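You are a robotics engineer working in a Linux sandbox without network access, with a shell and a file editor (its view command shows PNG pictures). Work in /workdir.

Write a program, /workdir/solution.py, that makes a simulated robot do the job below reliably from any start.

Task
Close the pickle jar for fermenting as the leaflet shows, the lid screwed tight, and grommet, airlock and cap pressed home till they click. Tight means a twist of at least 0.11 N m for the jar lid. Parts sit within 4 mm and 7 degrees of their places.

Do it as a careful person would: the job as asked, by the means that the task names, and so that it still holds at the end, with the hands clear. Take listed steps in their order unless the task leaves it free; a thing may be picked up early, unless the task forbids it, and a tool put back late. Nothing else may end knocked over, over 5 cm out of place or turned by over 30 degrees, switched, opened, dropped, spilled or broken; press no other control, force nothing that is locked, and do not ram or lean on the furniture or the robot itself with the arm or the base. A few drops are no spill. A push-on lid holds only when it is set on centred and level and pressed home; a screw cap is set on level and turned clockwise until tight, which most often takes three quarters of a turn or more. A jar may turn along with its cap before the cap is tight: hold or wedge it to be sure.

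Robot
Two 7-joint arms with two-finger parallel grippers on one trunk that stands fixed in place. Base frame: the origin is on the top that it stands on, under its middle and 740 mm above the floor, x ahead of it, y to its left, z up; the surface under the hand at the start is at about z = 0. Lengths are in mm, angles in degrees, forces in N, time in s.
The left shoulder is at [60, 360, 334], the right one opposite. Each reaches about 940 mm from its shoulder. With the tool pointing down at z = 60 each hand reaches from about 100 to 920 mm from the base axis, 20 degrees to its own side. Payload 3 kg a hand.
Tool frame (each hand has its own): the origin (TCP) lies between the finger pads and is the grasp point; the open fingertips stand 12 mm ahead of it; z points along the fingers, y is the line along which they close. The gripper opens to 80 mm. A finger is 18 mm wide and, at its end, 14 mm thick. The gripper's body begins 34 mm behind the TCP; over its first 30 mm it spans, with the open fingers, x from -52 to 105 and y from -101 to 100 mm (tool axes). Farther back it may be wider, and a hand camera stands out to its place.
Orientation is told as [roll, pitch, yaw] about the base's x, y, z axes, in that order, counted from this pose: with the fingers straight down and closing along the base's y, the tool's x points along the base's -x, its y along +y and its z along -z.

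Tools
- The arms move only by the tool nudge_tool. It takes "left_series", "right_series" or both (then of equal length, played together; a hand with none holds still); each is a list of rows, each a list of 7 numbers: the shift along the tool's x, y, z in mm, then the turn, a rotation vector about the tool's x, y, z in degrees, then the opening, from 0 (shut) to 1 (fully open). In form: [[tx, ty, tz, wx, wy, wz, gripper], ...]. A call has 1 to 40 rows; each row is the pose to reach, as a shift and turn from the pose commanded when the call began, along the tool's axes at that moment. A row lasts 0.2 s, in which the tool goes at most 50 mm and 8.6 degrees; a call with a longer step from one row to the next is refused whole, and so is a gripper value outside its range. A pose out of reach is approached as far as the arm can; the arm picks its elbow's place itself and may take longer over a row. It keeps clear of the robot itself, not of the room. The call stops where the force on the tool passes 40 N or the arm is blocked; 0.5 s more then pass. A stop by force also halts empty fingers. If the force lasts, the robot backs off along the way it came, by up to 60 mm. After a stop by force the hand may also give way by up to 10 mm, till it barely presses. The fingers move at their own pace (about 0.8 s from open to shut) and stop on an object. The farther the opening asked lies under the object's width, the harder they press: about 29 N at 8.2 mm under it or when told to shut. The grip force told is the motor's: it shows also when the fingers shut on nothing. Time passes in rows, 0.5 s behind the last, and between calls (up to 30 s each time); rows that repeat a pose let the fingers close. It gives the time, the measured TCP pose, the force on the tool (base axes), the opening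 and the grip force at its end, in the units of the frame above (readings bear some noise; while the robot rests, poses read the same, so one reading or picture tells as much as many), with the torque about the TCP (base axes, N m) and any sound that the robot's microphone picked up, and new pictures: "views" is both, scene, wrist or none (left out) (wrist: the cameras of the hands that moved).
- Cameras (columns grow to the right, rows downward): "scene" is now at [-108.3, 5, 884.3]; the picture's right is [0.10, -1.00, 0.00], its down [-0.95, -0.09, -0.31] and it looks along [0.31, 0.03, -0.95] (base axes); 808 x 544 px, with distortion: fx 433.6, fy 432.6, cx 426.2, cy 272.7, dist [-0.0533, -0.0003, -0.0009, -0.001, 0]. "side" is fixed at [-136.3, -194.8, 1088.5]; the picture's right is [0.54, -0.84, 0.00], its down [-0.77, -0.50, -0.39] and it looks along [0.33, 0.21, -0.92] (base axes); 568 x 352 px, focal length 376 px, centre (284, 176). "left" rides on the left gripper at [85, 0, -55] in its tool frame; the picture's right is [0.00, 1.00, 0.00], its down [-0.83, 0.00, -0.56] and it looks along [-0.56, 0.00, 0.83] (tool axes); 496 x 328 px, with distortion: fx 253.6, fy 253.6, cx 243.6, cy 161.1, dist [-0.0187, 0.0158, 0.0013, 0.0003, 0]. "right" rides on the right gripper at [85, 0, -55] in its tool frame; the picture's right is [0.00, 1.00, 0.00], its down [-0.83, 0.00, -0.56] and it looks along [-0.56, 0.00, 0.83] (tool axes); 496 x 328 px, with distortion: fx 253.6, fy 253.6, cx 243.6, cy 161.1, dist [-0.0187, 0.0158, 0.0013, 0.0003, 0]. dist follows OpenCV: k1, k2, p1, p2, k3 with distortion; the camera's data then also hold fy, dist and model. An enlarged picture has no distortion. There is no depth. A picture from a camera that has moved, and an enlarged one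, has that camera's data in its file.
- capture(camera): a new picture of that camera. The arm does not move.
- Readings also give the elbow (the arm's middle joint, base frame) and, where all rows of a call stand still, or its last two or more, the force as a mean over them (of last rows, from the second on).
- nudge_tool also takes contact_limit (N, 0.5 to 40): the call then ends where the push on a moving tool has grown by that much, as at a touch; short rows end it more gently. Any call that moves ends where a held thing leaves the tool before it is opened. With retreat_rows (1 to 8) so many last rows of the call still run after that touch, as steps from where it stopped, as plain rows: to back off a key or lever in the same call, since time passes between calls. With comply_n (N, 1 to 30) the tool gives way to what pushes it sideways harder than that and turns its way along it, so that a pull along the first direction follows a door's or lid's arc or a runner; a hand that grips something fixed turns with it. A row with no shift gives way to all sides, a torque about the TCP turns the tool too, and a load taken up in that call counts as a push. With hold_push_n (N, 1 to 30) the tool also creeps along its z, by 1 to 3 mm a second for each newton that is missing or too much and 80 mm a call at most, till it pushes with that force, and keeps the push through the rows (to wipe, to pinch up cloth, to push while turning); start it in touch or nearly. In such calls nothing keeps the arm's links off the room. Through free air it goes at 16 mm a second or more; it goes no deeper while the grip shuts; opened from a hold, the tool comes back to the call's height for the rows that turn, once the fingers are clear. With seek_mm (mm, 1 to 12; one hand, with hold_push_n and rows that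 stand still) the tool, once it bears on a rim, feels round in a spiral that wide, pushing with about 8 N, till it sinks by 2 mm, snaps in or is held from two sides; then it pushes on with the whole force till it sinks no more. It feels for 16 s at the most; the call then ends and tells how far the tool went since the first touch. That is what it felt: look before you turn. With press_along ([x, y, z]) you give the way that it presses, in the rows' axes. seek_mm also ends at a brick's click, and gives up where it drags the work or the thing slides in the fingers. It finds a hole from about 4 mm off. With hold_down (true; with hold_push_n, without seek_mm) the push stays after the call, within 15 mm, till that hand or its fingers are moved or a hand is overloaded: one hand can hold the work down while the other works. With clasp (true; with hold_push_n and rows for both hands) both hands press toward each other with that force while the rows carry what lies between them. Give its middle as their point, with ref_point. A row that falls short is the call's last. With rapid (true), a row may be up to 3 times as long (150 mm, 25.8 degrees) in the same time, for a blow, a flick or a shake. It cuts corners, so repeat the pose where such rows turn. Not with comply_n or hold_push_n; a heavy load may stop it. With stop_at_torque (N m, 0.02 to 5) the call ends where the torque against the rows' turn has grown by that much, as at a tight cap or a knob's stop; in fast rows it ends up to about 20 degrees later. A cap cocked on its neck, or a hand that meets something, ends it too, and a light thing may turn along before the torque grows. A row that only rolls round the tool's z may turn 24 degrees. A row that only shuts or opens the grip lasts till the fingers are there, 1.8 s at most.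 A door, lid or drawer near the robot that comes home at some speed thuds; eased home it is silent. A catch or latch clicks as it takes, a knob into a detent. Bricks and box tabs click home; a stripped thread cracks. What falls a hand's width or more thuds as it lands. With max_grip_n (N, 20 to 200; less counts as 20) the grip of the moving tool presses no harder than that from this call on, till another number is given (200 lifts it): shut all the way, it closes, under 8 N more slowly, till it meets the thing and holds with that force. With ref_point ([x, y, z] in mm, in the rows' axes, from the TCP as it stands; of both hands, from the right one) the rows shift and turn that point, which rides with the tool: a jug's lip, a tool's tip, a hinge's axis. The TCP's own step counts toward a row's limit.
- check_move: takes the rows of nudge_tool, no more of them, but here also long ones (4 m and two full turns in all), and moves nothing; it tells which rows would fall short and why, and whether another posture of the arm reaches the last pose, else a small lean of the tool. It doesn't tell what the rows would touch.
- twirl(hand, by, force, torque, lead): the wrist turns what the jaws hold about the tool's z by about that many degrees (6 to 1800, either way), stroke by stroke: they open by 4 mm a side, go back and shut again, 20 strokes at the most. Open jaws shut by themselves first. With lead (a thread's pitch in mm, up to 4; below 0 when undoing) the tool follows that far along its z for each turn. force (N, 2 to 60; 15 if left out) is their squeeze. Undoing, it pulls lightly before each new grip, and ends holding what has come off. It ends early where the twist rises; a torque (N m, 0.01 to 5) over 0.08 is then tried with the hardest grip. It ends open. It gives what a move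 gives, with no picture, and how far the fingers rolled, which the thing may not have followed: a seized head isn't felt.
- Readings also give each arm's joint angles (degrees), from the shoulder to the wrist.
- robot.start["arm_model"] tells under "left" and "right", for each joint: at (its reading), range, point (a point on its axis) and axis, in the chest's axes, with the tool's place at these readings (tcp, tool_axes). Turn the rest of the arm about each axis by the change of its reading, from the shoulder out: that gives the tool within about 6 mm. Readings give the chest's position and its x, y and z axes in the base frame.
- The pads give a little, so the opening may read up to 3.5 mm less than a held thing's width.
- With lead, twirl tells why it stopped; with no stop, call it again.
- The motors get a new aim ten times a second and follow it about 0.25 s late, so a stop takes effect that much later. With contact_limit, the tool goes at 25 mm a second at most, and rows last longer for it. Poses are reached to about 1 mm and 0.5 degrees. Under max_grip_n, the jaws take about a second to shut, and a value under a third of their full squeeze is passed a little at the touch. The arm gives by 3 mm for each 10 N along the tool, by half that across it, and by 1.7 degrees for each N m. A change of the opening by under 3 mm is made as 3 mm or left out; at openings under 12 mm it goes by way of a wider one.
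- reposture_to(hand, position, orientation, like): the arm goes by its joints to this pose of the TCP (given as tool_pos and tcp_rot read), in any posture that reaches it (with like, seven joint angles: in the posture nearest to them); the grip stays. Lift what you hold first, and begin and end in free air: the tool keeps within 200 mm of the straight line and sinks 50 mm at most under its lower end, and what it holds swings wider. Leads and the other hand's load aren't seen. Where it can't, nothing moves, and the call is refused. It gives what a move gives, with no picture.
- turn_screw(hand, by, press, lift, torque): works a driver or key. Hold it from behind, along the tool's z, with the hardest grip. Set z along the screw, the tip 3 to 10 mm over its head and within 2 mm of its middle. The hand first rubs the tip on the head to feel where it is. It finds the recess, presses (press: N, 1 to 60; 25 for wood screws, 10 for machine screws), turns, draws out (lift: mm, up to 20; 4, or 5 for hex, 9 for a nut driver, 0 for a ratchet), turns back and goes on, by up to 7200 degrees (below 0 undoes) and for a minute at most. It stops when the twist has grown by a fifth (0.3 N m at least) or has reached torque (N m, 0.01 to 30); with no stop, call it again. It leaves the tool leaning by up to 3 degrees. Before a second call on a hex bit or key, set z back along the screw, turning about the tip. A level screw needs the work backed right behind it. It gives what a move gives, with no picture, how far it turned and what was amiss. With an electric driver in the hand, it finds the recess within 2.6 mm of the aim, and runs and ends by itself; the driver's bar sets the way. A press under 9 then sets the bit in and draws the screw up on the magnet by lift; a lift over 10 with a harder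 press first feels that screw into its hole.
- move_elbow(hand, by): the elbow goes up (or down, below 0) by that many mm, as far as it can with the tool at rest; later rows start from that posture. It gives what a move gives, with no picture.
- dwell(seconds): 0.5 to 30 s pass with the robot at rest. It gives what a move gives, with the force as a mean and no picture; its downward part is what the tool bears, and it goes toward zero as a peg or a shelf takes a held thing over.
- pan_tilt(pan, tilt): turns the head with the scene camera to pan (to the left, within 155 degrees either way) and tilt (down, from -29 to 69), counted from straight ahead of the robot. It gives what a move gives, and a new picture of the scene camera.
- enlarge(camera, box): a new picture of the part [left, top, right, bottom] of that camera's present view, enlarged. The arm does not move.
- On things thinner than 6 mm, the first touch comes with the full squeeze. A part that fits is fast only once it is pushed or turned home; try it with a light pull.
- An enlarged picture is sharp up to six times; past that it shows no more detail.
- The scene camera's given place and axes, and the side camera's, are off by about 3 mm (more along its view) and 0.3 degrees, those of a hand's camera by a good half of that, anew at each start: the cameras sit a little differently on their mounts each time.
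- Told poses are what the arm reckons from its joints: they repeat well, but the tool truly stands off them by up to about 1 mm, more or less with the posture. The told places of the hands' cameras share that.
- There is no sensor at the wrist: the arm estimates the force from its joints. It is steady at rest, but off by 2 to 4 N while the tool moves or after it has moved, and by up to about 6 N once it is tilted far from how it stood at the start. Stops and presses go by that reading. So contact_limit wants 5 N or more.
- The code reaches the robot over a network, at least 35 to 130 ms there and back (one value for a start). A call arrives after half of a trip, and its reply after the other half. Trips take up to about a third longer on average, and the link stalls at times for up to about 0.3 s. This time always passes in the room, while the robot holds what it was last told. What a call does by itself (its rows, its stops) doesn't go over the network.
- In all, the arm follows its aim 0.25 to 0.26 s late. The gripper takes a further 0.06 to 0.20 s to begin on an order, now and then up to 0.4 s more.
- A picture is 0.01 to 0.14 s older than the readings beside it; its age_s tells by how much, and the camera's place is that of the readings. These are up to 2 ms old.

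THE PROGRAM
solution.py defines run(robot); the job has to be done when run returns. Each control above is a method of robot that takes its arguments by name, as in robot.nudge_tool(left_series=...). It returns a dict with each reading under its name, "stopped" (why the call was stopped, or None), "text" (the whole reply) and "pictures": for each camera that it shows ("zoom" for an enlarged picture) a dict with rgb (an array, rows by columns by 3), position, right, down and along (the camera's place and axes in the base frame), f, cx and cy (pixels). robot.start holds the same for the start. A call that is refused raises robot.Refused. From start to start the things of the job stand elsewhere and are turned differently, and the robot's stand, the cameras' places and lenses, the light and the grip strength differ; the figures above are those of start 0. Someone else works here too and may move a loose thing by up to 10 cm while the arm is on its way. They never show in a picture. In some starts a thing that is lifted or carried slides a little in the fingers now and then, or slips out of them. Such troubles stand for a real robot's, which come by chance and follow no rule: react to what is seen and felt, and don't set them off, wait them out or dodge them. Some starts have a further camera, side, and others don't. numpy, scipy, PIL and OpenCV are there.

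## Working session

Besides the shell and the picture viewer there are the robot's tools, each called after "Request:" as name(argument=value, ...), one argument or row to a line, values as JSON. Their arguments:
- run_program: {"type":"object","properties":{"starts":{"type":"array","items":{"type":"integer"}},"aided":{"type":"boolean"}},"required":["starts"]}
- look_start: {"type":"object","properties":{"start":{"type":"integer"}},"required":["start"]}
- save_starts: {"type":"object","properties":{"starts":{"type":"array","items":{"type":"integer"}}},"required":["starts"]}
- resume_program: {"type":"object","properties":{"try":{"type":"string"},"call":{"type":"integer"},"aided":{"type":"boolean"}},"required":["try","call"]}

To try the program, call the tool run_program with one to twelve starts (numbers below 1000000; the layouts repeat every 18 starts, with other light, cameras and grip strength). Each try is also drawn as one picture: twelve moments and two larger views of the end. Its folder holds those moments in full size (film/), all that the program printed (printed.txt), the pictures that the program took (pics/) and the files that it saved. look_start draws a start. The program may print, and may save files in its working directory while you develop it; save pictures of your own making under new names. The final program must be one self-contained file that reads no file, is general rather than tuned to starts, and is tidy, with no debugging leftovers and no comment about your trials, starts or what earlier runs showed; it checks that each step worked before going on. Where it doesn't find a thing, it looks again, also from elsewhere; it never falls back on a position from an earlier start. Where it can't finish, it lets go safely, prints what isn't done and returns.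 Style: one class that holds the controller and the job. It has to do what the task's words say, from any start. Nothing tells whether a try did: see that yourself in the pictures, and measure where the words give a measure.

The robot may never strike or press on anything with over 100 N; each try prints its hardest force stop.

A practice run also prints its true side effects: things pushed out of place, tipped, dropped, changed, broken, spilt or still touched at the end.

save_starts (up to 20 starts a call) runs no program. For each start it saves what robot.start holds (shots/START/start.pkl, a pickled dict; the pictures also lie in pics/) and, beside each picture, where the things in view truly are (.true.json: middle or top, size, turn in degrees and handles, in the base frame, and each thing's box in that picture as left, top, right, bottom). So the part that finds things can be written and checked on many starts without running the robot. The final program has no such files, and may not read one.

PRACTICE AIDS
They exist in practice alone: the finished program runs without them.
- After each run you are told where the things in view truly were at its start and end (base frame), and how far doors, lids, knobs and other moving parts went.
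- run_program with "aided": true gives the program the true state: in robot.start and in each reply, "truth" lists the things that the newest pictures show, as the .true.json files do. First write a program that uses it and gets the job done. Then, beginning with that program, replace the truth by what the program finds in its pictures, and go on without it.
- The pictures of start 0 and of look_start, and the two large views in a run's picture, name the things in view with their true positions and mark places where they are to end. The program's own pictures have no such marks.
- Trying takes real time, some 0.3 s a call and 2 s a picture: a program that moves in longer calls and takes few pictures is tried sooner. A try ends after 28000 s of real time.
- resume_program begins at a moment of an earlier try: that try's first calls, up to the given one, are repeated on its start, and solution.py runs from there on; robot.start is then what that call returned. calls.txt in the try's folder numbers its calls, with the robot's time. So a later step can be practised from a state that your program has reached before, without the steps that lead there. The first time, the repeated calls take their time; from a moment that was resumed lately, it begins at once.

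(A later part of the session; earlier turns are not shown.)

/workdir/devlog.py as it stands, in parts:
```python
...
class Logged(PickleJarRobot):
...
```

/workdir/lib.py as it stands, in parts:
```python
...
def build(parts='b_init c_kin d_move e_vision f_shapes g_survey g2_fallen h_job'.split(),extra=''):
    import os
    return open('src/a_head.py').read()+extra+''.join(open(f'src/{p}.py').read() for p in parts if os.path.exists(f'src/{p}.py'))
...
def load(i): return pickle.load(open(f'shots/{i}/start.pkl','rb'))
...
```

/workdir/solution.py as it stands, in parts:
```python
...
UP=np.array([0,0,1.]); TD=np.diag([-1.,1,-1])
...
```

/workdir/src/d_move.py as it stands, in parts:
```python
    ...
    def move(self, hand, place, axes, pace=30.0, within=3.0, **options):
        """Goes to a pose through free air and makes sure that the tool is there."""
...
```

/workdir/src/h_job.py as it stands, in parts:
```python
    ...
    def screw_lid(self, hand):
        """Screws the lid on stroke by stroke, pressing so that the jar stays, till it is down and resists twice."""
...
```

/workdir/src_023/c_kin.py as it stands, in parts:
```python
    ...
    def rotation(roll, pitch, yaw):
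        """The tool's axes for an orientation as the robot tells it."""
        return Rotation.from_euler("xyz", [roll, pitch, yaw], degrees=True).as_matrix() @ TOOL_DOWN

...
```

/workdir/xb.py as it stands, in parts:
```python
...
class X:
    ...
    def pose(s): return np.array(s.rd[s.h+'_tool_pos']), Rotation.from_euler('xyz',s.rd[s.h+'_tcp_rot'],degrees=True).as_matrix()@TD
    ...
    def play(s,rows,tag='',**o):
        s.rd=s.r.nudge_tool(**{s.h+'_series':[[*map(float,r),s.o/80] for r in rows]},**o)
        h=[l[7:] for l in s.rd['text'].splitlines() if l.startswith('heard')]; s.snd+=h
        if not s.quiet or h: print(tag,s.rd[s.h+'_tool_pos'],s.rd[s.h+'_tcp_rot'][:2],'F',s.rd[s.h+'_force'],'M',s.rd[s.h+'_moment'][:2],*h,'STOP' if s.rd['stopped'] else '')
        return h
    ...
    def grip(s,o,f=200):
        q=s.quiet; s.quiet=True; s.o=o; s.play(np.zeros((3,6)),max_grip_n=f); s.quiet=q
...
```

Request:
resume_program(
  try="034_start65",
  call=207,
  aided=true,
)

```text
start 65: the program ran to its end; ended at 378 s after 64 calls; force stops 0; side effects: pickles grommet is still touched; picture: runs/036_start65/film.png
truly, at the start (base frame, mm): pickle jar middle [139.0, 13.0, 85.0], turned -110.0 degrees; pickle press middle [262.0, 139.0, 20.0], turned -118.0 degrees; stoneware weight middle [192.0, -204.0, 15.0], turned -88.0 degrees; airlock bell middle [286.0, 302.0, 22.0], turned -109.0 degrees; jar lid middle [98.0, 205.0, 17.0], turned -85.0 degrees; rubber grommet middle [331.0, -78.0, 29.0], turned -77.0 degrees; airlock middle [345.0, -139.0, 49.0], turned -77.0 degrees; dust cap middle [115.0, -172.0, 7.0], turned -106.0 degrees; leaflet middle [521.0, 240.0, 133.0], turned -92.0 degrees; parts block middle [338.0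, -110.0, 14.0], turned -77.0 degrees
truly, at the end (base frame, mm): pickle jar middle [138.0, 14.0, 85.0], turned -110.0 degrees; pickle press middle [138.0, 15.0, 145.0], turned -78.0 degrees; airlock bell middle [286.0, 302.0, 22.0], turned -109.0 degrees; jar lid middle [138.0, 14.0, 174.0], turned 86.0 degrees; rubber grommet middle [138.0, 14.0, 192.0], turned -34.0 degrees; airlock middle [345.0, -139.0, 49.0], turned -77.0 degrees; dust cap middle [115.0, -172.0, 7.0], turned -106.0 degrees; parts block middle [338.0, -110.0, 14.0], turned -77.0 degrees
 [138.0, 14.0, 206.0] [-0.1, -0.5] F [1.1, 1.2, 9.7] M [0.02, 0.07] snap 
snapped [138.0, 14.0, 206.0] F [1.1, 1.2, 9.7] w 22.2 | j 138 14 y-111 t0 p 138 15 y-78 t0
eased [138.0, 14.0, 206.0] F [1.6, 4.7, 2.1] w 22.2 | j 138 14 y-111 t0 p 138 15 y-78 t0
pushed [1.5, 0, 0] [138.2, 13.8, 206.1] F [-1.7, 4.9, 2.2] w 22.2 | j 138 14 y-111 t0 p 138 15 y-78 t0
   open [138.1, 13.9, 205.9] F [1.3, 1.2, 0.4] w 38.1 | j 138 14 y-111 t0 p 138 15 y-78 t0
   shut [138.2, 13.5, 204.4] F [0.9, 0.7, 1.2] w 22.2 | j 138 14 y-111 t0 p 138 15 y-78 t0
pushed [-1.5, 0, 0] [137.9, 13.5, 204.5] F [3.9, 0.6, 1.9] w 22.2 | j 138 14 y-111 t0 p 138 15 y-78 t0
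   open [136.7, 13.5, 204.5] F [2.3, 0.9, 0.3] w 38.4 | j 138 14 y-111 t0 p 138 15 y-78 t0
   shut [137.9, 14.3, 204.4] F [1.2, 0.3, 0.0] w 22.2 | j 138 14 y-111 t0 p 138 15 y-78 t0
pushed [0, 1.5, 0] [137.9, 14.4, 204.4] F [0.5, -3.0, 0.5] w 22.2 | j 138 14 y-111 t0 p 138 15 y-78 t0
   open [137.9, 15.6, 204.2] F [1.5, -1.3, -0.4] w 38.4 | j 138 14 y-111 t0 p 138 15 y-78 t0
   shut [137.6, 14.5, 204.0] F [0.3, 0.4, 0.5] w 22.2 | j 138 14 y-111 t0 p 138 15 y-78 t0
pushed [0, -1.5, 0] [137.7, 13.6, 204.2] F [2.4, 2.7, -0.3] w 22.2 | j 138 14 y-111 t0 p 138 15 y-78 t0
   open [137.6, 12.5, 204.4] F [2.4, 0.5, -0.9] w 38.4 | j 138 14 y-111 t0 p 138 15 y-78 t0
   shut [137.9, 13.8, 204.3] F [4.1, 0.7, -0.4] w 22.2 | j 138 14 y-111 t0 p 137 15 y-78 t0
pushed [3, 0, 0] [138.7, 13.7, 204.4] F [-2.8, 1.4, 0.6] w 22.2 | j 138 14 y-111 t0 p 138 15 y-78 t0
   open [138.1, 13.8, 204.2] F [1.3, 0.6, -0.7] w 38.4 | j 138 14 y-111 t0 p 138 15 y-78 t0
   shut [137.9, 14.2, 204.6] F [-2.1, 1.1, -0.2] w 22.2 | j 138 14 y-111 t0 p 138 15 y-78 t0
pushed [0, 3, 0] [138.2, 16.2, 205.1] F [-0.6, -5.3, 2.9] w 22.2 | j 138 15 y-111 t1 p 138 16 y-78 t1
   open [138.2, 15.8, 204.7] F [1.6, -0.2, 0.4] w 38.4 | j 138 14 y-110 t0 p 138 15 y-78 t0
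   shut [137.5, 14.8, 204.8] F [2.0, 1.8, -0.1] w 22.2 | j 138 14 y-110 t0 p 138 15 y-78 t0
pushed [-3, 0, 0] [135.4, 14.8, 205.2] F [6.7, 1.9, 1.3] w 22.2 | j 137 14 y-110 t1 p 136 15 y-78 t1
   open [135.3, 14.9, 205.0] F [2.4, 0.6, 0.9] w 38.4 | j 138 14 y-110 t0 p 138 15 y-78 t0
   shut [138.0, 13.7, 204.7] F [3.5, -0.3, 0.2] w 22.2 | j 138 14 y-110 t0 p 138 15 y-78 t0
```

```bash
cd /workdir && for s in 29 41; do echo "--- $s"; awk '/== insert grommet/,/== mount airlock/' runs/034_start$s/log.txt | cut -c1-170 | sed 's/, /,/g' | tail -n 22; done; grep -c search runs/034_start65/log.txt; grep "search" runs/034_start65/log.txt | tail -4
```

```text
--- 29
 334.3 nudge r [139.3,13.0,245.6] [-0.3,0.4,119.7] F [-1.1,0.5,0.6] Mz 0.04 w 14.1 16.3  {'contact_limit': 8} 
   FIT055 lid [138.8,13.9,157.0] moved [0.5,0.0,0.0] lean 0.0 q 0.53 err [0.8,-1.1,0.0] tilt 0
 336.1 nudge r [139.3,13.1,229.5] [0.2,0.3,119.7] F [0.4,-1.0,0.1] Mz 0.12 w 16.7 28.3  {'contact_limit': 8} 
   FIT056 lid [138.7,14.0,157.0] moved [-0.1,0.1,0.0] lean 0.0 q 0.51 err [0.7,-1.0,0.0] tilt 0
   FIT057 grommet [138.7,14.0,205.4] moved [0.0,0.0,0.0] lean 0.2 q 0.42 err [-1.3,0.0,-0.1] tilt 5
 337.6 nudge r [139.2,13.3,218.8] [0.2,0.3,119.7] F [-0.2,-0.2,0.6] Mz -0.14 w 20.9 20.3  {'contact_limit': 8} 
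 339.5 nudge r [139.2,14.0,212.5] [0.2,0.3,119.7] F [-0.9,0.9,-0.8] Mz -0.01 w 20.9 20.5  {'contact_limit': 6.0} [": the force on the tool changed by as much as was
 340.3 nudge r [139.2,13.9,212.6] [0.1,0.1,119.7] F [-1.9,3.6,0.9] Mz -0.09 w 20.9 20.0   
 341.0 nudge r [139.0,13.8,210.8] [0.1,0.1,119.7] F [-2.7,3.3,2.0] Mz 0.01 w 20.9 20.3   
 341.8 nudge r [139.0,14.0,208.5] [0.1,0.1,119.7] F [-4.0,3.5,3.0] Mz -0.01 w 20.9 21.0   
 342.7 nudge r [138.8,13.9,207.4] [-0.2,0.0,119.7] F [-2.9,2.7,5.2] Mz -0.1 w 20.9 20.0   
 343.5 nudge r [138.8,14.0,207.2] [-0.3,0.0,119.7] F [-3.6,0.9,10.1] Mz -0.11 w 20.9 19.9   
 344.3 nudge r [138.7,14.0,207.1] [-0.3,-0.1,119.7] F [-3.5,-0.1,12.7] Mz -0.09 w 20.9 20.7   
 345.0 nudge r [139.5,14.8,206.7] [-1.2,0.0,119.8] F [-4.5,-1.0,13.7] Mz -0.04 w 20.9 20.5   ['heard: snap']
 345.8 nudge r [139.0,14.4,206.6] [-1.3,-0.1,119.8] F [-4.3,0.5,11.1] Mz -0.06 w 20.9 20.2   
 346.5 nudge r [138.7,13.6,206.5] [-1.3,-0.1,119.8] F [-3.8,3.0,5.5] Mz -0.02 w 20.9 20.1   
 347.3 nudge r [139.0,13.6,206.6] [-1.1,0.0,119.8] F [-3.1,2.5,2.1] Mz -0.06 w 20.9 20.2   
 348.2 nudge r [139.0,12.9,207.9] [-0.5,-0.1,119.8] F [-3.8,-0.4,5.6] Mz -0.11 w 36.5 0.0  {'max_grip_n': 200} 
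 350.0 nudge r [139.6,13.9,254.5] [-0.7,0.4,119.8] F [0.0,0.3,-2.2] Mz 0.02 w 37.0 0.0   
== inspect right grommet
   FIT058 grommet [145.8,16.4,180.3] moved [7.0,2.4,-1.7] lean 0.0 q 0.63 err [-1.2,1.4,-2.2] tilt 0
== mount airlock
--- 41
   FIT074 lid [120.9,-173.4,157.0] moved [0.1,0.2,0.0] lean 0.0 q 0.49 err [0.9,1.6,0.0] tilt 0
 531.0 nudge l [121.2,-174.0,229.1] [-0.1,0.2,-120.0] F [-0.3,0.0,1.2] Mz 0.1 w 20.9 24.4  {'contact_limit': 8} 
   FIT075 lid [120.8,-173.5,157.0] moved [-0.1,-0.0,0.0] lean 0.0 q 0.53 err [0.8,1.5,0.0] tilt 0
   FIT076 grommet [121.4,-173.7,206.0] moved [0.0,0.0,0.4] lean 0.2 q 0.45 err [0.3,1.3,0.5] tilt 0
 532.6 nudge l [120.2,-173.9,216.9] [0.0,-0.2,-120.0] F [-0.9,-0.8,1.8] Mz 0.03 w 21.4 22.5  {'contact_limit': 8} 
 533.5 nudge l [120.5,-173.9,216.8] [0.0,-0.2,-120.0] F [-0.6,-0.7,1.9] Mz 0.04 w 21.4 22.6  {'contact_limit': 8} 
 534.3 nudge l [121.0,-173.2,218.0] [-0.1,0.3,-119.9] F [-0.3,-0.3,1.8] Mz -0.05 w 21.4 23.2  {'contact_limit': 8} 
 535.3 nudge l [120.6,-174.3,217.6] [0.4,-0.1,-120.0] F [-0.8,-0.3,1.4] Mz 0.02 w 21.4 22.9  {'contact_limit': 8} 
 537.9 nudge l [120.5,-174.5,207.0] [0.2,0.0,-119.9] F [-0.9,-0.3,1.1] Mz 0.15 w 21.4 23.1  {'contact_limit': 6.0} [": the force on the tool changed by as much as w
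 538.7 nudge l [120.7,-174.0,206.9] [0.3,-0.1,-119.9] F [-1.1,-0.9,4.4] Mz 0.17 w 21.4 22.7   
 539.5 nudge l [120.7,-174.3,206.8] [0.3,-0.1,-119.9] F [-1.1,0.8,6.6] Mz 0.18 w 21.4 23.0   
 540.3 nudge l [120.7,-174.4,206.8] [0.4,-0.2,-119.9] F [-1.9,0.6,10.6] Mz 0.18 w 21.4 23.2   
 541.1 nudge l [120.5,-174.5,206.7] [0.5,-0.2,-119.9] F [-0.5,0.8,14.3] Mz 0.18 w 21.4 22.7   
 542.0 nudge l [120.4,-174.2,205.7] [0.1,-0.2,-119.9] F [-2.5,0.8,15.8] Mz 0.19 w 21.4 23.2   ['heard: snap']
 542.8 nudge l [120.4,-174.1,205.7] [0.3,-0.3,-119.9] F [-2.4,-2.3,11.7] Mz 0.23 w 21.4 23.5   
 543.6 nudge l [120.4,-174.1,205.7] [0.3,-0.3,-119.9] F [-2.2,-4.1,7.2] Mz 0.22 w 21.4 22.4   
 544.4 nudge l [120.4,-174.1,205.7] [0.3,-0.3,-119.9] F [-4.1,-3.5,5.8] Mz 0.22 w 21.4 22.4   
 546.0 nudge l [120.4,-174.1,205.6] [0.2,-0.3,-120.0] F [-0.6,-0.8,-0.9] Mz 0.15 w 37.6 0.0  {'max_grip_n': 200} 
 547.8 nudge l [121.9,-172.7,253.6] [0.2,-0.3,-120.0] F [0.0,-0.3,0.2] Mz -0.18 w 37.6 0.1   
== inspect left grommet
   FIT077 grommet [120.6,-174.0,182.0] moved [-0.2,-0.5,0.0] lean 0.0 q 0.68 err [0.6,1.0,-0.5] tilt 0
== mount airlock
9
   search cap 4 [115.0, -172.5, 0.0] 0.79 err [0.0, -0.5, -0.5] tilt 0
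   search bell 4 [287.5, 302.5, 0.0] 0.66 err [1.5, 0.5, -0.5] tilt 0
   search grommet 4 [330.0, -77.5, 19.0] 0.71 err [-1.0, 0.5, -0.5] tilt 0
   search airlock 4 [347.5, -137.5, 8.0] 0.62 err [2.5, 1.5, 0.0] tilt 0
```

```bash
cd /workdir && cat src/g_survey.py | sed -n '/def note/,/def survey/p' | head -120; cat t_view.py; grep " 29[4-9]\.\| 30[0-2]\." runs/034_start64/calls.txt; grep -B8 "== screw_lid" runs/034_start64/log.txt | cut -c1-140
```

```text
    def note(self, name, place):
        """Notes where a thing stands, and with it those that it stands together with."""
        stack = ["jar"] + self.stack
        company = stack if name in stack and name != "press" else ["block"] * (name == "airlock" != self.stray)
        was, axis = self.things.get(name, (place, UP))
        for other in self.things.keys() & company:
            self.things[other] = (self.things[other][0] + (place - was) * [1, 1, 0], UP)
        self.things[name] = (place, axis)

    def glance(self, hand):
        """Looks whether the things in a hand's view are still in their places, and tells if one has been moved."""
        views, moved = self.look([hand]), False
        for name in self.loose() if views else ():
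            was, others = self.things[name][0], [other for other in self.loose() if other != name]
            place = self.spot(views, name, others, 1.25, was[:2], (125, 125))
            top = was + (SLICES[name][1][-1] - FOOT_HEIGHTS.get(name, 0)) * UP
            if (place is not None and np.linalg.norm((place - was)[:2]) > (28 if name == self.vessel() else 20)
                    and self.in_sight(self.covered(views, others)[0], top)):
                self.note(name, place)
                moved = True
        return moved

    def zoom(self, hand, points, radius):
        """An enlarged picture, from a hand's camera, of all that lies within this radius of the points."""
        camera = self.mounted(hand, self.robot.start["pictures"][hand])
        size = np.array(camera["rgb"].shape[1::-1])
        pixels, depths = self.project(camera, np.array(points))
        reach = (radius * camera["f"] / np.maximum(depths, 30))[:, None] * 1.1
        box = np.clip([(pixels - reach).min(axis=0), (pixels + reach).max(axis=0)], 0, size).astype(int)
        if (box[1] - box[0]).min() < 12:
            raise RuntimeError(f"what the {hand} camera should see is out of its view")
        return self.mounted(hand, self.call("enlarge", camera=hand, box=box.ravel().tolist())["pictures"]["zoom"])

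    def close_up(self, hand, name, place, axis, margin):
        """An enlarged picture of a thing, or of the top of a tall one."""
        radius, height = self.extent(name)
        return self.zoom(hand, place + np.outer([max(height - 90, 0), height], axis), radius + margin)

    def pinpoint(self, hand, name, span, rise=0.0, trust=0.0):
        """Measures a standing thing's place in a close-up and gives it, with how well the outline fits."""
        place, axis = self.things[name]
        others = [self.held_part()] if self.held else []
        # Of a bell in the airlock the top still shows, through the cup's mouth.
        others += [(other, self.things[other][0] - 8 * (name == "bell") * UP, UP) for other in self.stack if other != name]
        freedoms, spans = (np.r_[SLIDE, RAISE], (span, span, rise)) if rise else (SLIDE, (span, span))
        picture = self.close_up(hand, name, place, axis, span + 3)
        place, _, quality = self.fit(picture, name, place, axis, freedoms, spans, others, trust)
        return place, quality

    def held_part(self):
        """The name, place and axis of the part in the hand."""
        hand, name, offset, axis = self.held
        place, axes = self.pose(hand)
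        return name, place + axes @ offset, axes @ axis

    def check_held(self):
        hand, name = self.held[:2]
        if abs(self.reading[hand + "_width"] - PARTS[name].width) > 7:
            self.held = None
            raise RuntimeError(f"the {name} is not in the {hand} hand")

    def measure_held(self, strict=True):
        """Measures in a close-up how the held part sits between the fingers."""
        self.check_held()
        hand = self.held[0]
        name, place, axis = self.held_part()
        tool, axes = self.pose(hand)
        picture = self.close_up(hand, name, place, axis, 10)
        swing = axes[:, 1] / max(self.extent(name)[0], self.extent(name)[1] / 2)
        freedoms, spans = [np.r_[axes[:, 0], 0, 0, 0], np.r_[axes[:, 2], 0, 0, 0], np.r_[0, 0, 0, swing]], (7, 7, 5)
        if self.angle(self.unit(picture["position"] - tool), axis) < 32:
            # Seen from its end, it does not show how it leans.
            freedoms, spans = freedoms[:2], spans[:2]
        if name == "grommet":
            # Squeezed flat between black pads, it shows too little for more than how far it has slid down.
            picture["right"] = picture["right"] * min((self.reading[hand + "_width"] + 2) / (2 * self.extent(name)[0]), 1)
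            freedoms, spans = RAISE, (4,)
        place, axis, quality = self.fit(picture, name, place, axis, freedoms, spans, trust=TRUST)
        if quality > (GLASS_FITS if name == "airlock" else FITS) or name == "grommet":
            self.held = (hand, name, (place - tool) @ axes, axis @ axes)
        elif strict:
            raise RuntimeError(f"the {name} does not sit in the {hand} hand as it should")
from lib import *
def restore(f):
    d=pickle.load(open(f,'rb')); i=int(re.search(r'start(\d+)',f).group(1)); j=bot(i%18)
    j.reading=d['reading']; j.things=d['things']; j.held=d['held']; j.done=d['done']; j.leaflet=d['leaflet']
    j.picture=lambda c:d['view']
    return j,d
if __name__=='__main__':
  for f in sys.argv[1:]:
    j,d=restore(f); v=j.view(d['view']); print(f,'uncovered',(v['cover']>0).mean(),j.search([v],'press',j.things['press'][0][:2],(125,125)))
    v=j.look(['right'])[0]; print('   with leaflet',(v['cover']>0).mean(),j.search([v],'press',j.things['press'][0][:2],(125,125)))
154 296.0 s nudge_tool
155 301.8 s nudge_tool
156 302.8 s nudge_tool
   FIT050 jar [147.5, -9.5, 0.0] moved [-2.5, -1.7, 0.0] lean 0.0 q 0.51 err [-0.5, -0.5, 0.0] tilt 0
 290.0 nudge r [147.0, -9.0, 231.9] [0.1, 0.1, 105.0] F [-0.1, 0.5, 0.8] Mz -0.06 w 40.8 37.5  {'contact_limit': 8} 
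   FIT051 jar [147.4, -9.7, 0.0] moved [-0.1, -0.3, 0.0] lean 0.0 q 0.49 err [-0.6, -0.7, 0.0] tilt 0
 291.9 nudge r [147.5, -9.1, 215.5] [-0.1, 0.5, 105.0] F [-0.2, -1.4, 1.4] Mz 0.07 w 40.8 36.9  {'contact_limit': 8} 
   FIT052 jar [147.7, -9.4, 0.0] moved [0.3, 0.4, 0.0] lean 0.0 q 0.51 err [-0.3, -0.4, 0.0] tilt 0
   FIT053 lid [147.8, -9.9, 183.9] moved [-0.0, 0.0, -0.0] lean 0.3 q 0.51 err [-0.3, -0.8, -0.1] tilt 0
 293.9 nudge r [147.5, -9.0, 204.6] [0.1, 0.1, 105.0] F [-1.1, -0.9, 0.7] Mz 0.1 w 40.8 36.9  {'contact_limit': 8} 
 296.0 nudge r [147.7, -8.4, 195.6] [0.1, 0.1, 105.0] F [-2.4, -1.4, 1.6] Mz -0.04 w 40.8 37.0  {'contact_limit': 6.0} [": the force on the 
== screw_lid right
```

```bash
cd /workdir && cat > mkres.py <<'E'
"""mkres.py TRY FITPKL EXPERIMENT: dev build for resume_program with the hand cameras' mounts taken from that try."""
import sys,glob,pickle,re,numpy as np,lib
r,exp=sys.argv[1:3]; mounts={}
for f in sorted(glob.glob(f'runs/{r}/fit*.pkl')):
    p=pickle.load(open(f,'rb'))['picture']
    if 'hand' in p:
        place,axes,_=p['hand']; m={k:(np.asarray(p[k])@axes) for k in('right','down','along')}; m['position']=(p['position']-place)@axes
        if abs(np.linalg.norm(m['right'])-1)<1e-3: mounts[tuple(np.round(m['position'],2))]=m
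hands={}
log=open(f'runs/{r}/log.txt').read().splitlines(); h=None
for l in log:
    m=re.match(r'\s*[\d.]+ \w+ ([lr]) ',l)
    if m: h={'l':'left','r':'right'}[m.group(1)]
    m=re.match(r'\s*FIT(\d+) (\w+)',l)
    if m and h not in hands and m.group(2)!='grommet':
        p=pickle.load(open(f'runs/{r}/fit{m.group(1)}_{m.group(2)}.pkl','rb'))['picture']; place,axes,_=p['hand']
        hands[h]={k:(np.asarray(p[k])@axes).tolist() for k in('right','down','along')}; hands[h]['position']=((p['position']-place)@axes).tolist()
S=lib.load(int(r.split('start')[1])%18)
cams={h:{k:(v if not isinstance(v,np.ndarray) else v.tolist()) for k,v in S['pictures'][h].items() if k!='rgb'} for h in('left','right')}
pre=f'''
MOUNTS={hands!r}
MODEL={S['arm_model']!r}
CAMS={cams!r}
class Proxy:
    def __init__(s,r):
        s.r=r; s.start=dict(r.start,arm_model=MODEL,pictures={{h:dict({{k:np.array(v) if isinstance(v,list) else v for k,v in c.items()}},rgb=np.zeros((328,496,3),np.uint8)) for h,c in CAMS.items()}})
    def __getattr__(s,k): return getattr(s.r,k)
def resumed(robot,cls):
    j=cls(Proxy(robot)); j.mounts={{h:{{k:np.array(v) for k,v in m.items()}} for h,m in MOUNTS.items()}}; return j
'''
open('solution.py','w').write(lib.build()+open('devlog.py').read()+pre+open(exp).read())
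E
cat > x2.py <<'E'
class Ex(Logged):
    def see(s,tag,h='right'):
        T={t['name'].split()[-1]:t for t in s.robot.capture(camera='scene').get('truth',[])}
        if 'press' not in T: T.update({t['name'].split()[-1]:t for t in s.robot.capture(camera=h).get('truth',[])})
        f=lambda k:'%d %d y%d'%(*T[k]['centre'][:2],T[k]['yaw'])+(' t%s'%T[k]['tilt'] if T[k]['tilt'] else '') if k in T else '?'
        print(tag,*s.reading[h+'_tool_pos'],'F',*np.round(s.reading[h+'_force']).astype(int),'|',f('jar'),'|',f('press'))
    def grip_lid(s,*a):
        Logged.grip_lid(s,*a); s.see('grip')
    def twist(s,*a):
        o=Logged.twist(s,*a); s.see('twist %d'%o[0]); return o
    def let_go(s,*a):
        Logged.let_go(s,*a); s.see('free')
def run(robot):
    j=resumed(robot,Ex); j.opening['right']=0.
    j.things={'jar':(np.array([147.7,-9.4,0]),UP),'press':(np.array([147.7,-9.4,125]),UP),'weight':(np.array([147.7,-9.4,128]),UP),'lid':(np.array([147.7,-9.4,157]),UP)}
    j.stack=['press','weight','lid']; j.held=('right','lid',np.array([0,0,31.6]),-UP)
    j.screw_lid('right')
E
python3 mkres.py 034_start64 x2.py && python3 -c "import ast;ast.parse(open('solution.py').read())" && grep -n "^MOUNTS" solution.py | cut -c1-400
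```

```text
1630:MOUNTS={'right': {'right': [0.0007000000000000218, 1.0000000000000002, -0.00010000000000000013], 'down': [-0.8266, 0.0005000000000000156, -0.5629000000000001], 'along': [-0.5629, 0.0005000000000000117, 0.8266000000000001], 'position': [84.29374999999999, -0.4312500000000314, -56.70000000000006]}, 'left': {'right': [-0.00010000000000001552, 1.0000000000000002, -0.00020000000000000015], 'down':
```

Request:
resume_program(
  try="034_start64",
  call=154,
  aided=true,
)

```text
start 64: the program ran to its end; ended at 404 s after 66 calls; force stops 0; side effects: none; picture: runs/037_start64/film.png
truly, at the start (base frame, mm): pickle jar middle [148.0, -10.0, 85.0], turned -89.0 degrees; pickle press middle [227.0, 234.0, 20.0], turned -82.0 degrees; stoneware weight middle [86.0, -176.0, 15.0], turned -125.0 degrees; airlock bell middle [213.0, 316.0, 22.0], turned -130.0 degrees; jar lid middle [57.0, 216.0, 17.0], turned -89.0 degrees; rubber grommet middle [339.0, -97.0, 29.0], turned -102.0 degrees; airlock middle [326.0, -158.0, 49.0], turned -102.0 degrees; dust cap middle [223.0, -166.0, 7.0], turned -90.0 degrees; leaflet middle [468.0, 224.0, 133.0], turned -105.0 degrees; parts block middle [333.0, -129.0, 14.0], turned -102.0 degrees
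truly, at the end (base frame, mm): pickle jar middle [147.0, -8.0, 85.0], turned -89.0 degrees; pickle press middle [148.0, -6.0, 145.0], turned -93.0 degrees; stoneware weight middle [147.0, -6.0, 142.0], turned -126.0 degrees; airlock bell middle [213.0, 316.0, 22.0], turned -130.0 degrees; jar lid middle [147.0, -8.0, 174.0], turned 163.0 degrees; rubber grommet middle [339.0, -97.0, 29.0], turned -102.0 degrees; airlock middle [326.0, -158.0, 49.0], turned -102.0 degrees; dust cap middle [223.0, -166.0, 7.0], turned -90.0 degrees; parts block middle [333.0, -129.0, 14.0], turned -102.0 degrees; leaflet middle [468.0, 224.0, 133.0], turned -105.0 degrees
twist 75 147.5 -9.1 194.0 F -3 -7 18 | 148 -9 y-89 | 148 -8 y-93
free 147.4 -8.7 218.4 F -2 -1 1 | 148 -9 y-89 | 148 -8 y-93
grip 149.1 -9.2 195.7 F -1 1 1 | 148 -9 y-89 | 148 -8 y-93
twist 150 147.4 -8.6 194.2 F -6 -3 16 | 148 -8 y-90 t1 | 149 -7 y-94 t1
free 148.8 -8.8 218.2 F -1 -1 1 | 147 -9 y-90 | 148 -7 y-94
grip 148.3 -8.6 193.3 F -2 0 0 | 147 -9 y-90 | 148 -7 y-94
twist 149 147.0 -8.4 191.7 F -8 -4 16 | 148 -8 y-90 | 149 -7 y-94
free 148.3 -8.5 215.2 F -1 0 0 | 147 -8 y-90 | 148 -7 y-94
grip 148.2 -8.2 191.5 F -2 0 0 | 147 -8 y-90 | 148 -7 y-94
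twist 149 147.2 -6.9 190.0 F -6 -6 17 | 147 -7 y-91 t1 | 149 -5 y-95 t1
free 149.3 -7.1 214.2 F 0 -2 1 | 147 -7 y-91 | 148 -6 y-95
grip 147.8 -7.3 189.7 F -1 0 1 | 147 -7 y-91 | 148 -6 y-95
twist 5 147.8 -7.6 189.5 F -2 -4 2 | 147 -8 y-91 | 148 -6 y-95
free 148.2 -7.3 215.8 F -2 -2 0 | 147 -8 y-91 | 148 -6 y-95
grip 147.7 -7.4 190.2 F 0 -1 0 | 147 -8 y-91 | 148 -6 y-95
twist 15 148.3 -8.0 188.9 F 0 -3 2 | 147 -8 y-89 | 148 -6 y-93
free 147.8 -8.0 215.3 F -1 0 0 | 147 -8 y-89 | 148 -6 y-93
```

```bash
cd /workdir && python3 - <<'E'
s=open('x2.py').read()
s=s.replace("""        o=Logged.twist(s,*a); s.see('twist %d'%o[0]); return o
""","""        hand,angle,torque=a
        axes = s.pose(hand)[1]
        rolls = np.r_[np.zeros(5), np.linspace(0, angle, int(np.ceil(abs(angle) / 4.3)) + 1)[1:]]
        stopped = s.play(hand, np.outer(rolls, np.eye(6)[5]), hold_push_n=STROKE_PUSH, stop_at_torque=torque,comply_n=2)
        o=Rotation.from_matrix(axes.T @ s.pose(hand)[1]).as_rotvec(degrees=True)[2], bool(stopped)
        s.see('twist %d %s %s'%(o[0],s.reading[hand+'_tcp_rot'][:2],(stopped or '')[:30])); return o
""").replace("Logged.grip_lid(s,*a); s.see('grip')","Logged.grip_lid(s,*a)")
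open('x3.py','w').write(s)
E
python3 mkres.py 034_start64 x3.py
```

```text
(no output)
```

Request:
resume_program(
  try="034_start64",
  call=154,
  aided=true,
)

```text
start 64: the program ran to its end; ended at 407 s after 66 calls; force stops 0; side effects: none; picture: runs/038_start64/film.png
truly, at the start (base frame, mm): pickle jar middle [148.0, -10.0, 85.0], turned -89.0 degrees; pickle press middle [227.0, 234.0, 20.0], turned -82.0 degrees; stoneware weight middle [86.0, -176.0, 15.0], turned -125.0 degrees; airlock bell middle [213.0, 316.0, 22.0], turned -130.0 degrees; jar lid middle [57.0, 216.0, 17.0], turned -89.0 degrees; rubber grommet middle [339.0, -97.0, 29.0], turned -102.0 degrees; airlock middle [326.0, -158.0, 49.0], turned -102.0 degrees; dust cap middle [223.0, -166.0, 7.0], turned -90.0 degrees; leaflet middle [468.0, 224.0, 133.0], turned -105.0 degrees; parts block middle [333.0, -129.0, 14.0], turned -102.0 degrees
truly, at the end (base frame, mm): pickle jar middle [147.0, -10.0, 85.0], turned -89.0 degrees; pickle press middle [148.0, -7.0, 145.0], turned -94.0 degrees; airlock bell middle [213.0, 316.0, 22.0], turned -130.0 degrees; jar lid middle [147.0, -10.0, 174.0], turned 162.0 degrees; rubber grommet middle [339.0, -97.0, 29.0], turned -102.0 degrees; airlock middle [326.0, -158.0, 49.0], turned -102.0 degrees; dust cap middle [223.0, -166.0, 7.0], turned -90.0 degrees; parts block middle [333.0, -129.0, 14.0], turned -102.0 degrees; leaflet middle [468.0, 224.0, 133.0], turned -105.0 degrees
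twist 74 [0.0, -0.2]  147.5 -9.6 193.8 F -2 2 17 | 148 -10 y-89 | 148 -8 y-93
free 147.6 -9.0 220.3 F -2 0 1 | 148 -10 y-89 | 148 -8 y-93
twist 149 [0.9, 0.5]  146.5 -10.1 192.6 F -3 3 16 | 148 -10 y-89 | 148 -8 y-93
free 146.6 -10.1 218.7 F -1 -1 0 | 148 -10 y-89 | 148 -8 y-93
twist 149 [0.4, -1.1]  146.7 -10.2 190.7 F -3 2 17 | 148 -10 y-89 | 149 -8 y-93
free 147.0 -10.0 217.4 F -1 -2 1 | 148 -10 y-89 | 149 -8 y-93
twist 149 [0.1, -0.4]  146.8 -9.9 189.7 F -1 1 17 | 148 -10 y-89 | 149 -8 y-93
free 146.8 -9.2 216.1 F -1 0 2 | 148 -10 y-89 | 149 -8 y-93
twist 18 [0.2, -0.3] stopped in row 11 (right hand) 148.3 -9.9 189.9 F -2 -2 1 | 147 -10 y-91 | 148 -6 y-95
free 148.8 -9.8 215.9 F 0 0 0 | 147 -10 y-91 | 148 -6 y-95
twist 2 [0.0, 0.1] stopped in row 8 (right hand): 147.5 -9.8 189.8 F 0 -1 1 | 147 -10 y-89 | 148 -7 y-94
free 147.6 -10.2 216.3 F -2 -1 1 | 147 -10 y-89 | 148 -7 y-94
```

```bash
cd /workdir && python3 - <<'E'
s=open('x3.py').read()
s=s.replace("""        axes = s.pose(hand)[1]
""","""        axes = s.pose(hand)[1]
        s.k=getattr(s,'k',0)+1
        if s.k==5:
            s.play(hand,np.zeros((8,6)),hold_push_n=STROKE_PUSH,comply_n=2); s.see('push M%s'%s.reading[hand+'_moment'])
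            for i in range(16):
                s.play(hand,[[0,0,0,0,0,2]]); s.see('yaw %s M%s'%(s.reading[hand+'_tcp_rot'][2],s.reading[hand+'_moment']))
            for i in range(2):
                s.play(hand,[[0,0,0,0,0,-1]]); s.see('yaw %s M%s'%(s.reading[hand+'_tcp_rot'][2],s.reading[hand+'_moment']))
            s.let_go(hand); raise KeyError
""").replace("'|',f('press'))","'|',f('press'),'| lid',T.get('lid',{}).get('yaw'))").replace("    j.screw_lid('right')","    with suppress(KeyError): j.screw_lid('right')").replace("Logged.let_go(s,*a); s.see('free')","Logged.let_go(s,*a)\n        if s.k>=4: s.see('free')").replace("        s.see('twist %d","        s.k>=4 and s.see('twist %d")
open('x4.py','w').write(s)
E
python3 mkres.py 034_start64 x4.py
```

```text
(no output)
```

Request:
resume_program(
  try="034_start64",
  call=154,
  aided=true,
)

```text
start 64: the program ran to its end; ended at 416 s after 88 calls; force stops 0; side effects: none; picture: runs/039_start64/film.png
truly, at the start (base frame, mm): pickle jar middle [148.0, -10.0, 85.0], turned -89.0 degrees; pickle press middle [227.0, 234.0, 20.0], turned -82.0 degrees; stoneware weight middle [86.0, -176.0, 15.0], turned -125.0 degrees; airlock bell middle [213.0, 316.0, 22.0], turned -130.0 degrees; jar lid middle [57.0, 216.0, 17.0], turned -89.0 degrees; rubber grommet middle [339.0, -97.0, 29.0], turned -102.0 degrees; airlock middle [326.0, -158.0, 49.0], turned -102.0 degrees; dust cap middle [223.0, -166.0, 7.0], turned -90.0 degrees; leaflet middle [468.0, 224.0, 133.0], turned -105.0 degrees; parts block middle [333.0, -129.0, 14.0], turned -102.0 degrees
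truly, at the end (base frame, mm): pickle jar middle [148.0, -9.0, 85.0], turned -100.0 degrees; pickle press middle [149.0, -6.0, 145.0], turned -104.0 degrees; airlock bell middle [213.0, 316.0, 22.0], turned -130.0 degrees; jar lid middle [148.0, -9.0, 174.0], turned 151.0 degrees; rubber grommet middle [339.0, -97.0, 29.0], turned -102.0 degrees; airlock middle [326.0, -158.0, 49.0], turned -102.0 degrees; dust cap middle [223.0, -166.0, 7.0], turned -90.0 degrees; parts block middle [333.0, -129.0, 14.0], turned -102.0 degrees; leaflet middle [468.0, 224.0, 133.0], turned -105.0 degrees
twist 149 [0.2, -1.9]  147.0 -9.9 190.0 F -2 1 17 | 148 -10 y-89 | 149 -6 y-93 | lid 178.0
free 146.3 -10.5 215.9 F 1 -2 1 | 148 -10 y-89 | 149 -6 y-93 | lid 178.0
push M[0.1, -0.2, -0.09] 148.2 -9.3 190.3 F 1 -2 18 | 148 -10 y-89 | 149 -6 y-93 | lid 178.0
yaw 178.6 M[0.0, -0.06, 0.09] 148.2 -9.4 190.2 F 1 -1 17 | 148 -10 y-89 | 149 -6 y-93 | lid 177.0
yaw 176.4 M[-0.05, -0.06, 0.03] 148.2 -9.4 190.2 F 2 -2 17 | 148 -10 y-89 | 149 -6 y-93 | lid 175.0
yaw 174.7 M[-0.04, 0.02, 0.11] 148.2 -9.4 190.2 F 2 -2 17 | 148 -10 y-89 | 149 -6 y-93 | lid 173.0
yaw 172.6 M[-0.14, 0.03, 0.18] 148.2 -9.5 190.1 F 2 -2 18 | 148 -10 y-89 | 149 -6 y-93 | lid 171.0
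yaw 170.5 M[-0.21, -0.06, 0.06] 148.1 -9.5 190.1 F 2 -1 18 | 148 -10 y-89 | 149 -6 y-93 | lid 169.0
yaw 168.4 M[-0.06, -0.15, 0.18] 148.2 -9.5 190.1 F 1 -1 18 | 148 -10 y-89 | 149 -6 y-93 | lid 167.0
yaw 166.7 M[0.06, 0.01, 0.15] 148.1 -9.5 190.0 F 1 -2 18 | 148 -10 y-89 | 149 -6 y-93 | lid 165.0
yaw 164.6 M[0.11, -0.12, 0.19] 148.1 -9.5 190.0 F 1 -2 17 | 148 -10 y-89 | 149 -6 y-93 | lid 163.0
yaw 163.0 M[0.18, -0.19, 0.34] 148.1 -9.5 190.0 F 1 -3 17 | 148 -10 y-89 | 148 -6 y-93 | lid 162.0
yaw 161.1 M[0.24, -0.12, 0.55] 147.5 -9.6 189.9 F 0 -3 17 | 147 -10 y-90 | 148 -6 y-94 | lid 161.0
yaw 159.4 M[0.09, -0.09, 0.57] 147.7 -9.4 189.8 F -3 -1 17 | 147 -9 y-90 | 148 -6 y-95 | lid 160.0
yaw 157.4 M[0.13, -0.37, 0.63] 148.1 -9.1 189.4 F -1 0 17 | 148 -9 y-92 | 149 -5 y-96 | lid 158.0
yaw 155.5 M[0.01, -0.21, 0.71] 147.7 -9.0 189.4 F -3 1 17 | 147 -9 y-94 | 148 -5 y-98 | lid 157.0
yaw 153.5 M[0.13, -0.21, 0.64] 147.9 -9.0 189.3 F -1 -1 18 | 148 -9 y-96 | 149 -5 y-100 | lid 155.0
yaw 151.7 M[0.09, -0.37, 0.63] 147.9 -9.1 189.3 F -1 0 17 | 148 -9 y-97 | 149 -5 y-102 | lid 153.0
yaw 149.4 M[0.13, -0.33, 0.59] 147.8 -9.2 189.3 F -2 -1 17 | 148 -9 y-100 | 149 -6 y-104 | lid 151.0
yaw 149.4 M[-0.02, -0.43, 0.14] 147.9 -9.3 189.3 F -3 0 17 | 148 -9 y-100 | 149 -6 y-104 | lid 151.0
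yaw 149.6 M[0.16, -0.31, -0.31] 147.8 -9.2 189.3 F -3 0 17 | 148 -9 y-100 | 149 -6 y-104 | lid 151.0
free 147.5 -9.3 214.9 F -1 -1 0 | 148 -9 y-100 | 149 -6 y-104 | lid 151.0
```

```bash
cd /workdir && cat > x5.py <<'E'
class Ex(Logged):
    last=None
    def see(s,tag,h='right'):
        T={t['name'].split()[-1]:t for t in s.robot.capture(camera='scene').get('truth',[])}
        if 'press' not in T: T.update({t['name'].split()[-1]:t for t in s.robot.capture(camera=h).get('truth',[])})
        f=lambda k:'%d %d y%d'%(*T[k]['centre'][:2],T[k]['yaw'])+(' t%s'%T[k]['tilt'] if T[k]['tilt'] else '') if k in T else '?'
        now=f('jar')+' | '+f('press')
        print(tag,*s.reading[h+'_tool_pos'][:2],'F',*np.round(s.reading[h+'_force']).astype(int),'|',now if now!=s.last else ''); s.last=now
    def twist(s,hand,angle,torque):
        axes = s.pose(hand)[1]
        rolls = np.r_[np.zeros(5), np.linspace(0, angle, int(np.ceil(abs(angle) / 4.3)) + 1)[1:]]
        stopped = s.play(hand, np.outer(rolls, np.eye(6)[5]), hold_push_n=STROKE_PUSH, stop_at_torque=torque,comply_n=2)
        o=Rotation.from_matrix(axes.T @ s.pose(hand)[1]).as_rotvec(degrees=True)[2], bool(stopped)
        s.see('twist %d'%o[0]); return o
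def start(robot):
    j=resumed(robot,Ex); j.opening['right']=0.
    j.things={'jar':(np.array([147.7,-9.4,0]),UP),'press':(np.array([147.7,-9.4,125]),UP),'weight':(np.array([147.7,-9.4,128]),UP),'lid':(np.array([147.7,-9.4,157]),UP)}
    j.stack=['press','weight','lid']; j.held=('right','lid',np.array([0,0,31.6]),-UP)
    return j
E
cp x5.py x6.py; cat >> x6.py <<'E'
def run(robot):
    j=start(robot); h='right'
    j.twist(h,75,0.3); j.let_go(h)
    A=j.rotation(0,0,180); j.move(h,j.pose(h)[0],A)
    for dy in (0,1,1,1,-1,-1,-1,2,2,-2,-2):
        j.move(h,np.array([148.2,-9.4+dy,195.5]),A,pace=5,within=0.5); y=j.pose(h)[0][1]
        j.grip(h,0); j.see('grip from %.1f:'%y)
        j.grip(h,51); j.see('   open')
E
python3 mkres.py 034_start64 x6.py
```

```text
(no output)
```

Request:
resume_program(
  try="034_start64",
  call=154,
  aided=true,
)

```text
start 64: the program ran to its end; ended at 365 s after 74 calls; force stops 0; side effects: none; picture: runs/040_start64/film.png
truly, at the start (base frame, mm): pickle jar middle [148.0, -10.0, 85.0], turned -89.0 degrees; pickle press middle [227.0, 234.0, 20.0], turned -82.0 degrees; stoneware weight middle [86.0, -176.0, 15.0], turned -125.0 degrees; airlock bell middle [213.0, 316.0, 22.0], turned -130.0 degrees; jar lid middle [57.0, 216.0, 17.0], turned -89.0 degrees; rubber grommet middle [339.0, -97.0, 29.0], turned -102.0 degrees; airlock middle [326.0, -158.0, 49.0], turned -102.0 degrees; dust cap middle [223.0, -166.0, 7.0], turned -90.0 degrees; leaflet middle [468.0, 224.0, 133.0], turned -105.0 degrees; parts block middle [333.0, -129.0, 14.0], turned -102.0 degrees
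truly, at the end (base frame, mm): pickle jar middle [148.0, -10.0, 85.0], turned -89.0 degrees; pickle press middle [149.0, -9.0, 145.0], turned -93.0 degrees; stoneware weight middle [149.0, -9.0, 142.0], turned -125.0 degrees; airlock bell middle [213.0, 316.0, 22.0], turned -130.0 degrees; jar lid middle [148.0, -10.0, 179.0], turned -94.0 degrees; rubber grommet middle [339.0, -97.0, 29.0], turned -102.0 degrees; airlock middle [326.0, -158.0, 49.0], turned -102.0 degrees; dust cap middle [223.0, -166.0, 7.0], turned -90.0 degrees; parts block middle [333.0, -129.0, 14.0], turned -102.0 degrees; leaflet middle [468.0, 224.0, 133.0], turned -105.0 degrees
twist 74 147.5 -9.6 F -3 2 17 | 148 -10 y-89 | 148 -8 y-93
grip from -8.7: 148.3 -9.1 F 2 -3 0 | 148 -10 y-89 | 148 -6 y-93
   open 148.3 -9.1 F 0 0 0 | 
grip from -8.0: 148.3 -9.2 F 1 -3 0 | 148 -9 y-89 | 148 -2 y-93
   open 148.2 -8.6 F 1 -1 1 | 148 -10 y-89 | 148 -2 y-93
grip from -8.6: 148.0 -9.4 F 0 -4 0 | 148 -10 y-89 | 148 -1 y-93
   open 148.4 -8.4 F 0 -1 0 | 148 -10 y-89 | 148 -2 y-93
grip from -8.4: 148.0 -9.1 F 1 -2 0 | 148 -9 y-89 | 148 -1 y-94
   open 148.9 -8.3 F 0 0 1 | 148 -10 y-89 | 148 -3 y-93
grip from -10.3: 147.6 -10.0 F -2 4 0 | 
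   open 147.6 -10.0 F -1 1 0 | 
grip from -10.1: 147.9 -9.6 F -1 1 0 | 
   open 147.8 -9.6 F -1 1 0 | 
grip from -10.3: 148.5 -9.7 F 1 4 1 | 148 -10 y-89 | 148 -4 y-93
   open 148.5 -9.7 F -1 2 1 | 148 -10 y-89 | 148 -3 y-93
grip from -7.9: 147.9 -8.7 F -1 -2 1 | 148 -9 y-89 | 148 -1 y-93
   open 148.2 -7.2 F -1 0 1 | 148 -10 y-89 | 147 -3 y-93
grip from -7.2: 147.6 -8.1 F 0 -2 2 | 147 -9 y-89 | 147 0 y-93
   open 147.8 -7.8 F 0 0 1 | 148 -10 y-89 | 149 -4 y-93
grip from -11.9: 148.7 -10.8 F 1 2 3 | 147 -10 y-89 | 148 -7 y-93
   open 148.5 -12.5 F 1 -1 1 | 148 -10 y-89 | 149 -8 y-93
grip from -11.0: 148.2 -10.9 F 0 2 0 | 148 -10 y-89 | 149 -9 y-93
   open 148.2 -10.9 F 0 -2 0 |
```

```bash
cd /workdir && cp x5.py x6.py; cat >> x6.py <<'E'
def run(robot):
    j=start(robot); h='right'
    j.twist(h,75,0.3); j.let_go(h)
    A=j.rotation(0,0,180); j.move(h,j.pose(h)[0],A)
    def v1(): j.grip(h,0,20); j.grip(h,0,200)
    def v2():
        for o in (45.5,42.3,39): j.grip(h,o)
        j.grip(h,0)
    def v3():
        j.robot.nudge_tool(right_series=[[0,0,0,0,0,0,o/80] for o in np.arange(50,36,-1.)]); j.grip(h,0)
    for name,v in (('v1',v1),('v2',v2),('v3',v3)):
      for dy in (1.3,1.3,-1.3,-1.3):
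        j.move(h,np.array([148.2,-9.6+dy,195.5]),A,pace=5,within=0.5); y=j.pose(h)[0][1]; t=j.reading['time']
        v(); j.see('%s %.0fs from %.1f:'%(name,j.reading['time']-t,y))
        j.grip(h,51); j.see('   open')
E
python3 mkres.py 034_start64 x6.py
```

```text
(no output)
```

Request:
resume_program(
  try="034_start64",
  call=154,
  aided=true,
)

```text
start 64: the program ran to its end; ended at 404 s after 101 calls; force stops 0; side effects: none; picture: runs/041_start64/film.png
truly, at the start (base frame, mm): pickle jar middle [148.0, -10.0, 85.0], turned -89.0 degrees; pickle press middle [227.0, 234.0, 20.0], turned -82.0 degrees; stoneware weight middle [86.0, -176.0, 15.0], turned -125.0 degrees; airlock bell middle [213.0, 316.0, 22.0], turned -130.0 degrees; jar lid middle [57.0, 216.0, 17.0], turned -89.0 degrees; rubber grommet middle [339.0, -97.0, 29.0], turned -102.0 degrees; airlock middle [326.0, -158.0, 49.0], turned -102.0 degrees; dust cap middle [223.0, -166.0, 7.0], turned -90.0 degrees; leaflet middle [468.0, 224.0, 133.0], turned -105.0 degrees; parts block middle [333.0, -129.0, 14.0], turned -102.0 degrees
truly, at the end (base frame, mm): pickle jar middle [148.0, -10.0, 85.0], turned -89.0 degrees; pickle press middle [148.0, -10.0, 145.0], turned -93.0 degrees; stoneware weight middle [148.0, -10.0, 142.0], turned -126.0 degrees; airlock bell middle [213.0, 316.0, 22.0], turned -130.0 degrees; jar lid middle [148.0, -10.0, 179.0], turned -97.0 degrees; rubber grommet middle [339.0, -97.0, 29.0], turned -102.0 degrees; airlock middle [326.0, -158.0, 49.0], turned -102.0 degrees; dust cap middle [223.0, -166.0, 7.0], turned -90.0 degrees; parts block middle [333.0, -129.0, 14.0], turned -102.0 degrees; leaflet middle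 [468.0, 224.0, 133.0], turned -105.0 degrees
twist 74 147.5 -9.6 F -3 2 17 | 148 -10 y-89 | 148 -8 y-93
v1 3s from -8.2: 148.4 -8.5 F -2 -2 0 | 148 -9 y-89 | 148 -8 y-93
   open 148.2 -8.5 F -2 1 -1 | 148 -10 y-89 | 148 -8 y-93
v1 3s from -8.5: 148.2 -9.0 F -2 -4 1 | 148 -9 y-89 | 148 -8 y-93
   open 148.2 -9.4 F -1 1 -1 | 
v1 3s from -10.9: 148.4 -10.0 F -2 3 0 | 148 -10 y-89 | 149 -9 y-93
   open 148.1 -10.9 F -1 0 0 | 148 -10 y-89 | 148 -9 y-93
v1 3s from -10.9: 148.0 -10.1 F 0 4 0 | 
   open 148.8 -11.0 F -2 1 0 | 148 -10 y-89 | 149 -9 y-93
v2 5s from -8.2: 147.4 -8.7 F -3 -3 2 | 148 -9 y-89 | 149 -9 y-93
   open 147.8 -7.7 F -2 1 1 | 148 -10 y-89 | 149 -9 y-93
v2 5s from -8.3: 147.7 -9.2 F -2 -2 2 | 148 -9 y-89 | 149 -9 y-93
   open 147.9 -7.9 F -3 0 2 | 
v2 5s from -10.6: 148.0 -10.2 F -1 2 1 | 148 -10 y-89 | 148 -9 y-93
   open 148.0 -10.2 F -1 -1 1 | 
v2 5s from -11.0: 147.9 -10.6 F -2 3 1 | 148 -10 y-89 | 149 -10 y-93
   open 148.4 -11.1 F -2 0 1 | 148 -10 y-89 | 148 -9 y-93
v3 5s from -8.0: 148.1 -8.7 F -2 -5 2 | 148 -9 y-89 | 148 -9 y-93
   open 148.0 -9.3 F -1 -1 1 | 148 -10 y-89 | 148 -9 y-93
v3 5s from -7.9: 148.3 -8.9 F 1 -4 2 | 148 -9 y-89 | 148 -9 y-93
   open 147.8 -8.2 F 0 -1 2 | 148 -10 y-89 | 148 -9 y-93
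v3 5s from -10.8: 147.9 -10.0 F -2 2 3 | 148 -10 y-89 | 149 -10 y-93
   open 147.8 -11.3 F 0 -1 2 | 148 -10 y-89 | 148 -10 y-93
v3 5s from -11.0: 148.3 -10.2 F -1 2 1 | 
   open 147.7 -11.0 F -1 -1 1 |
```

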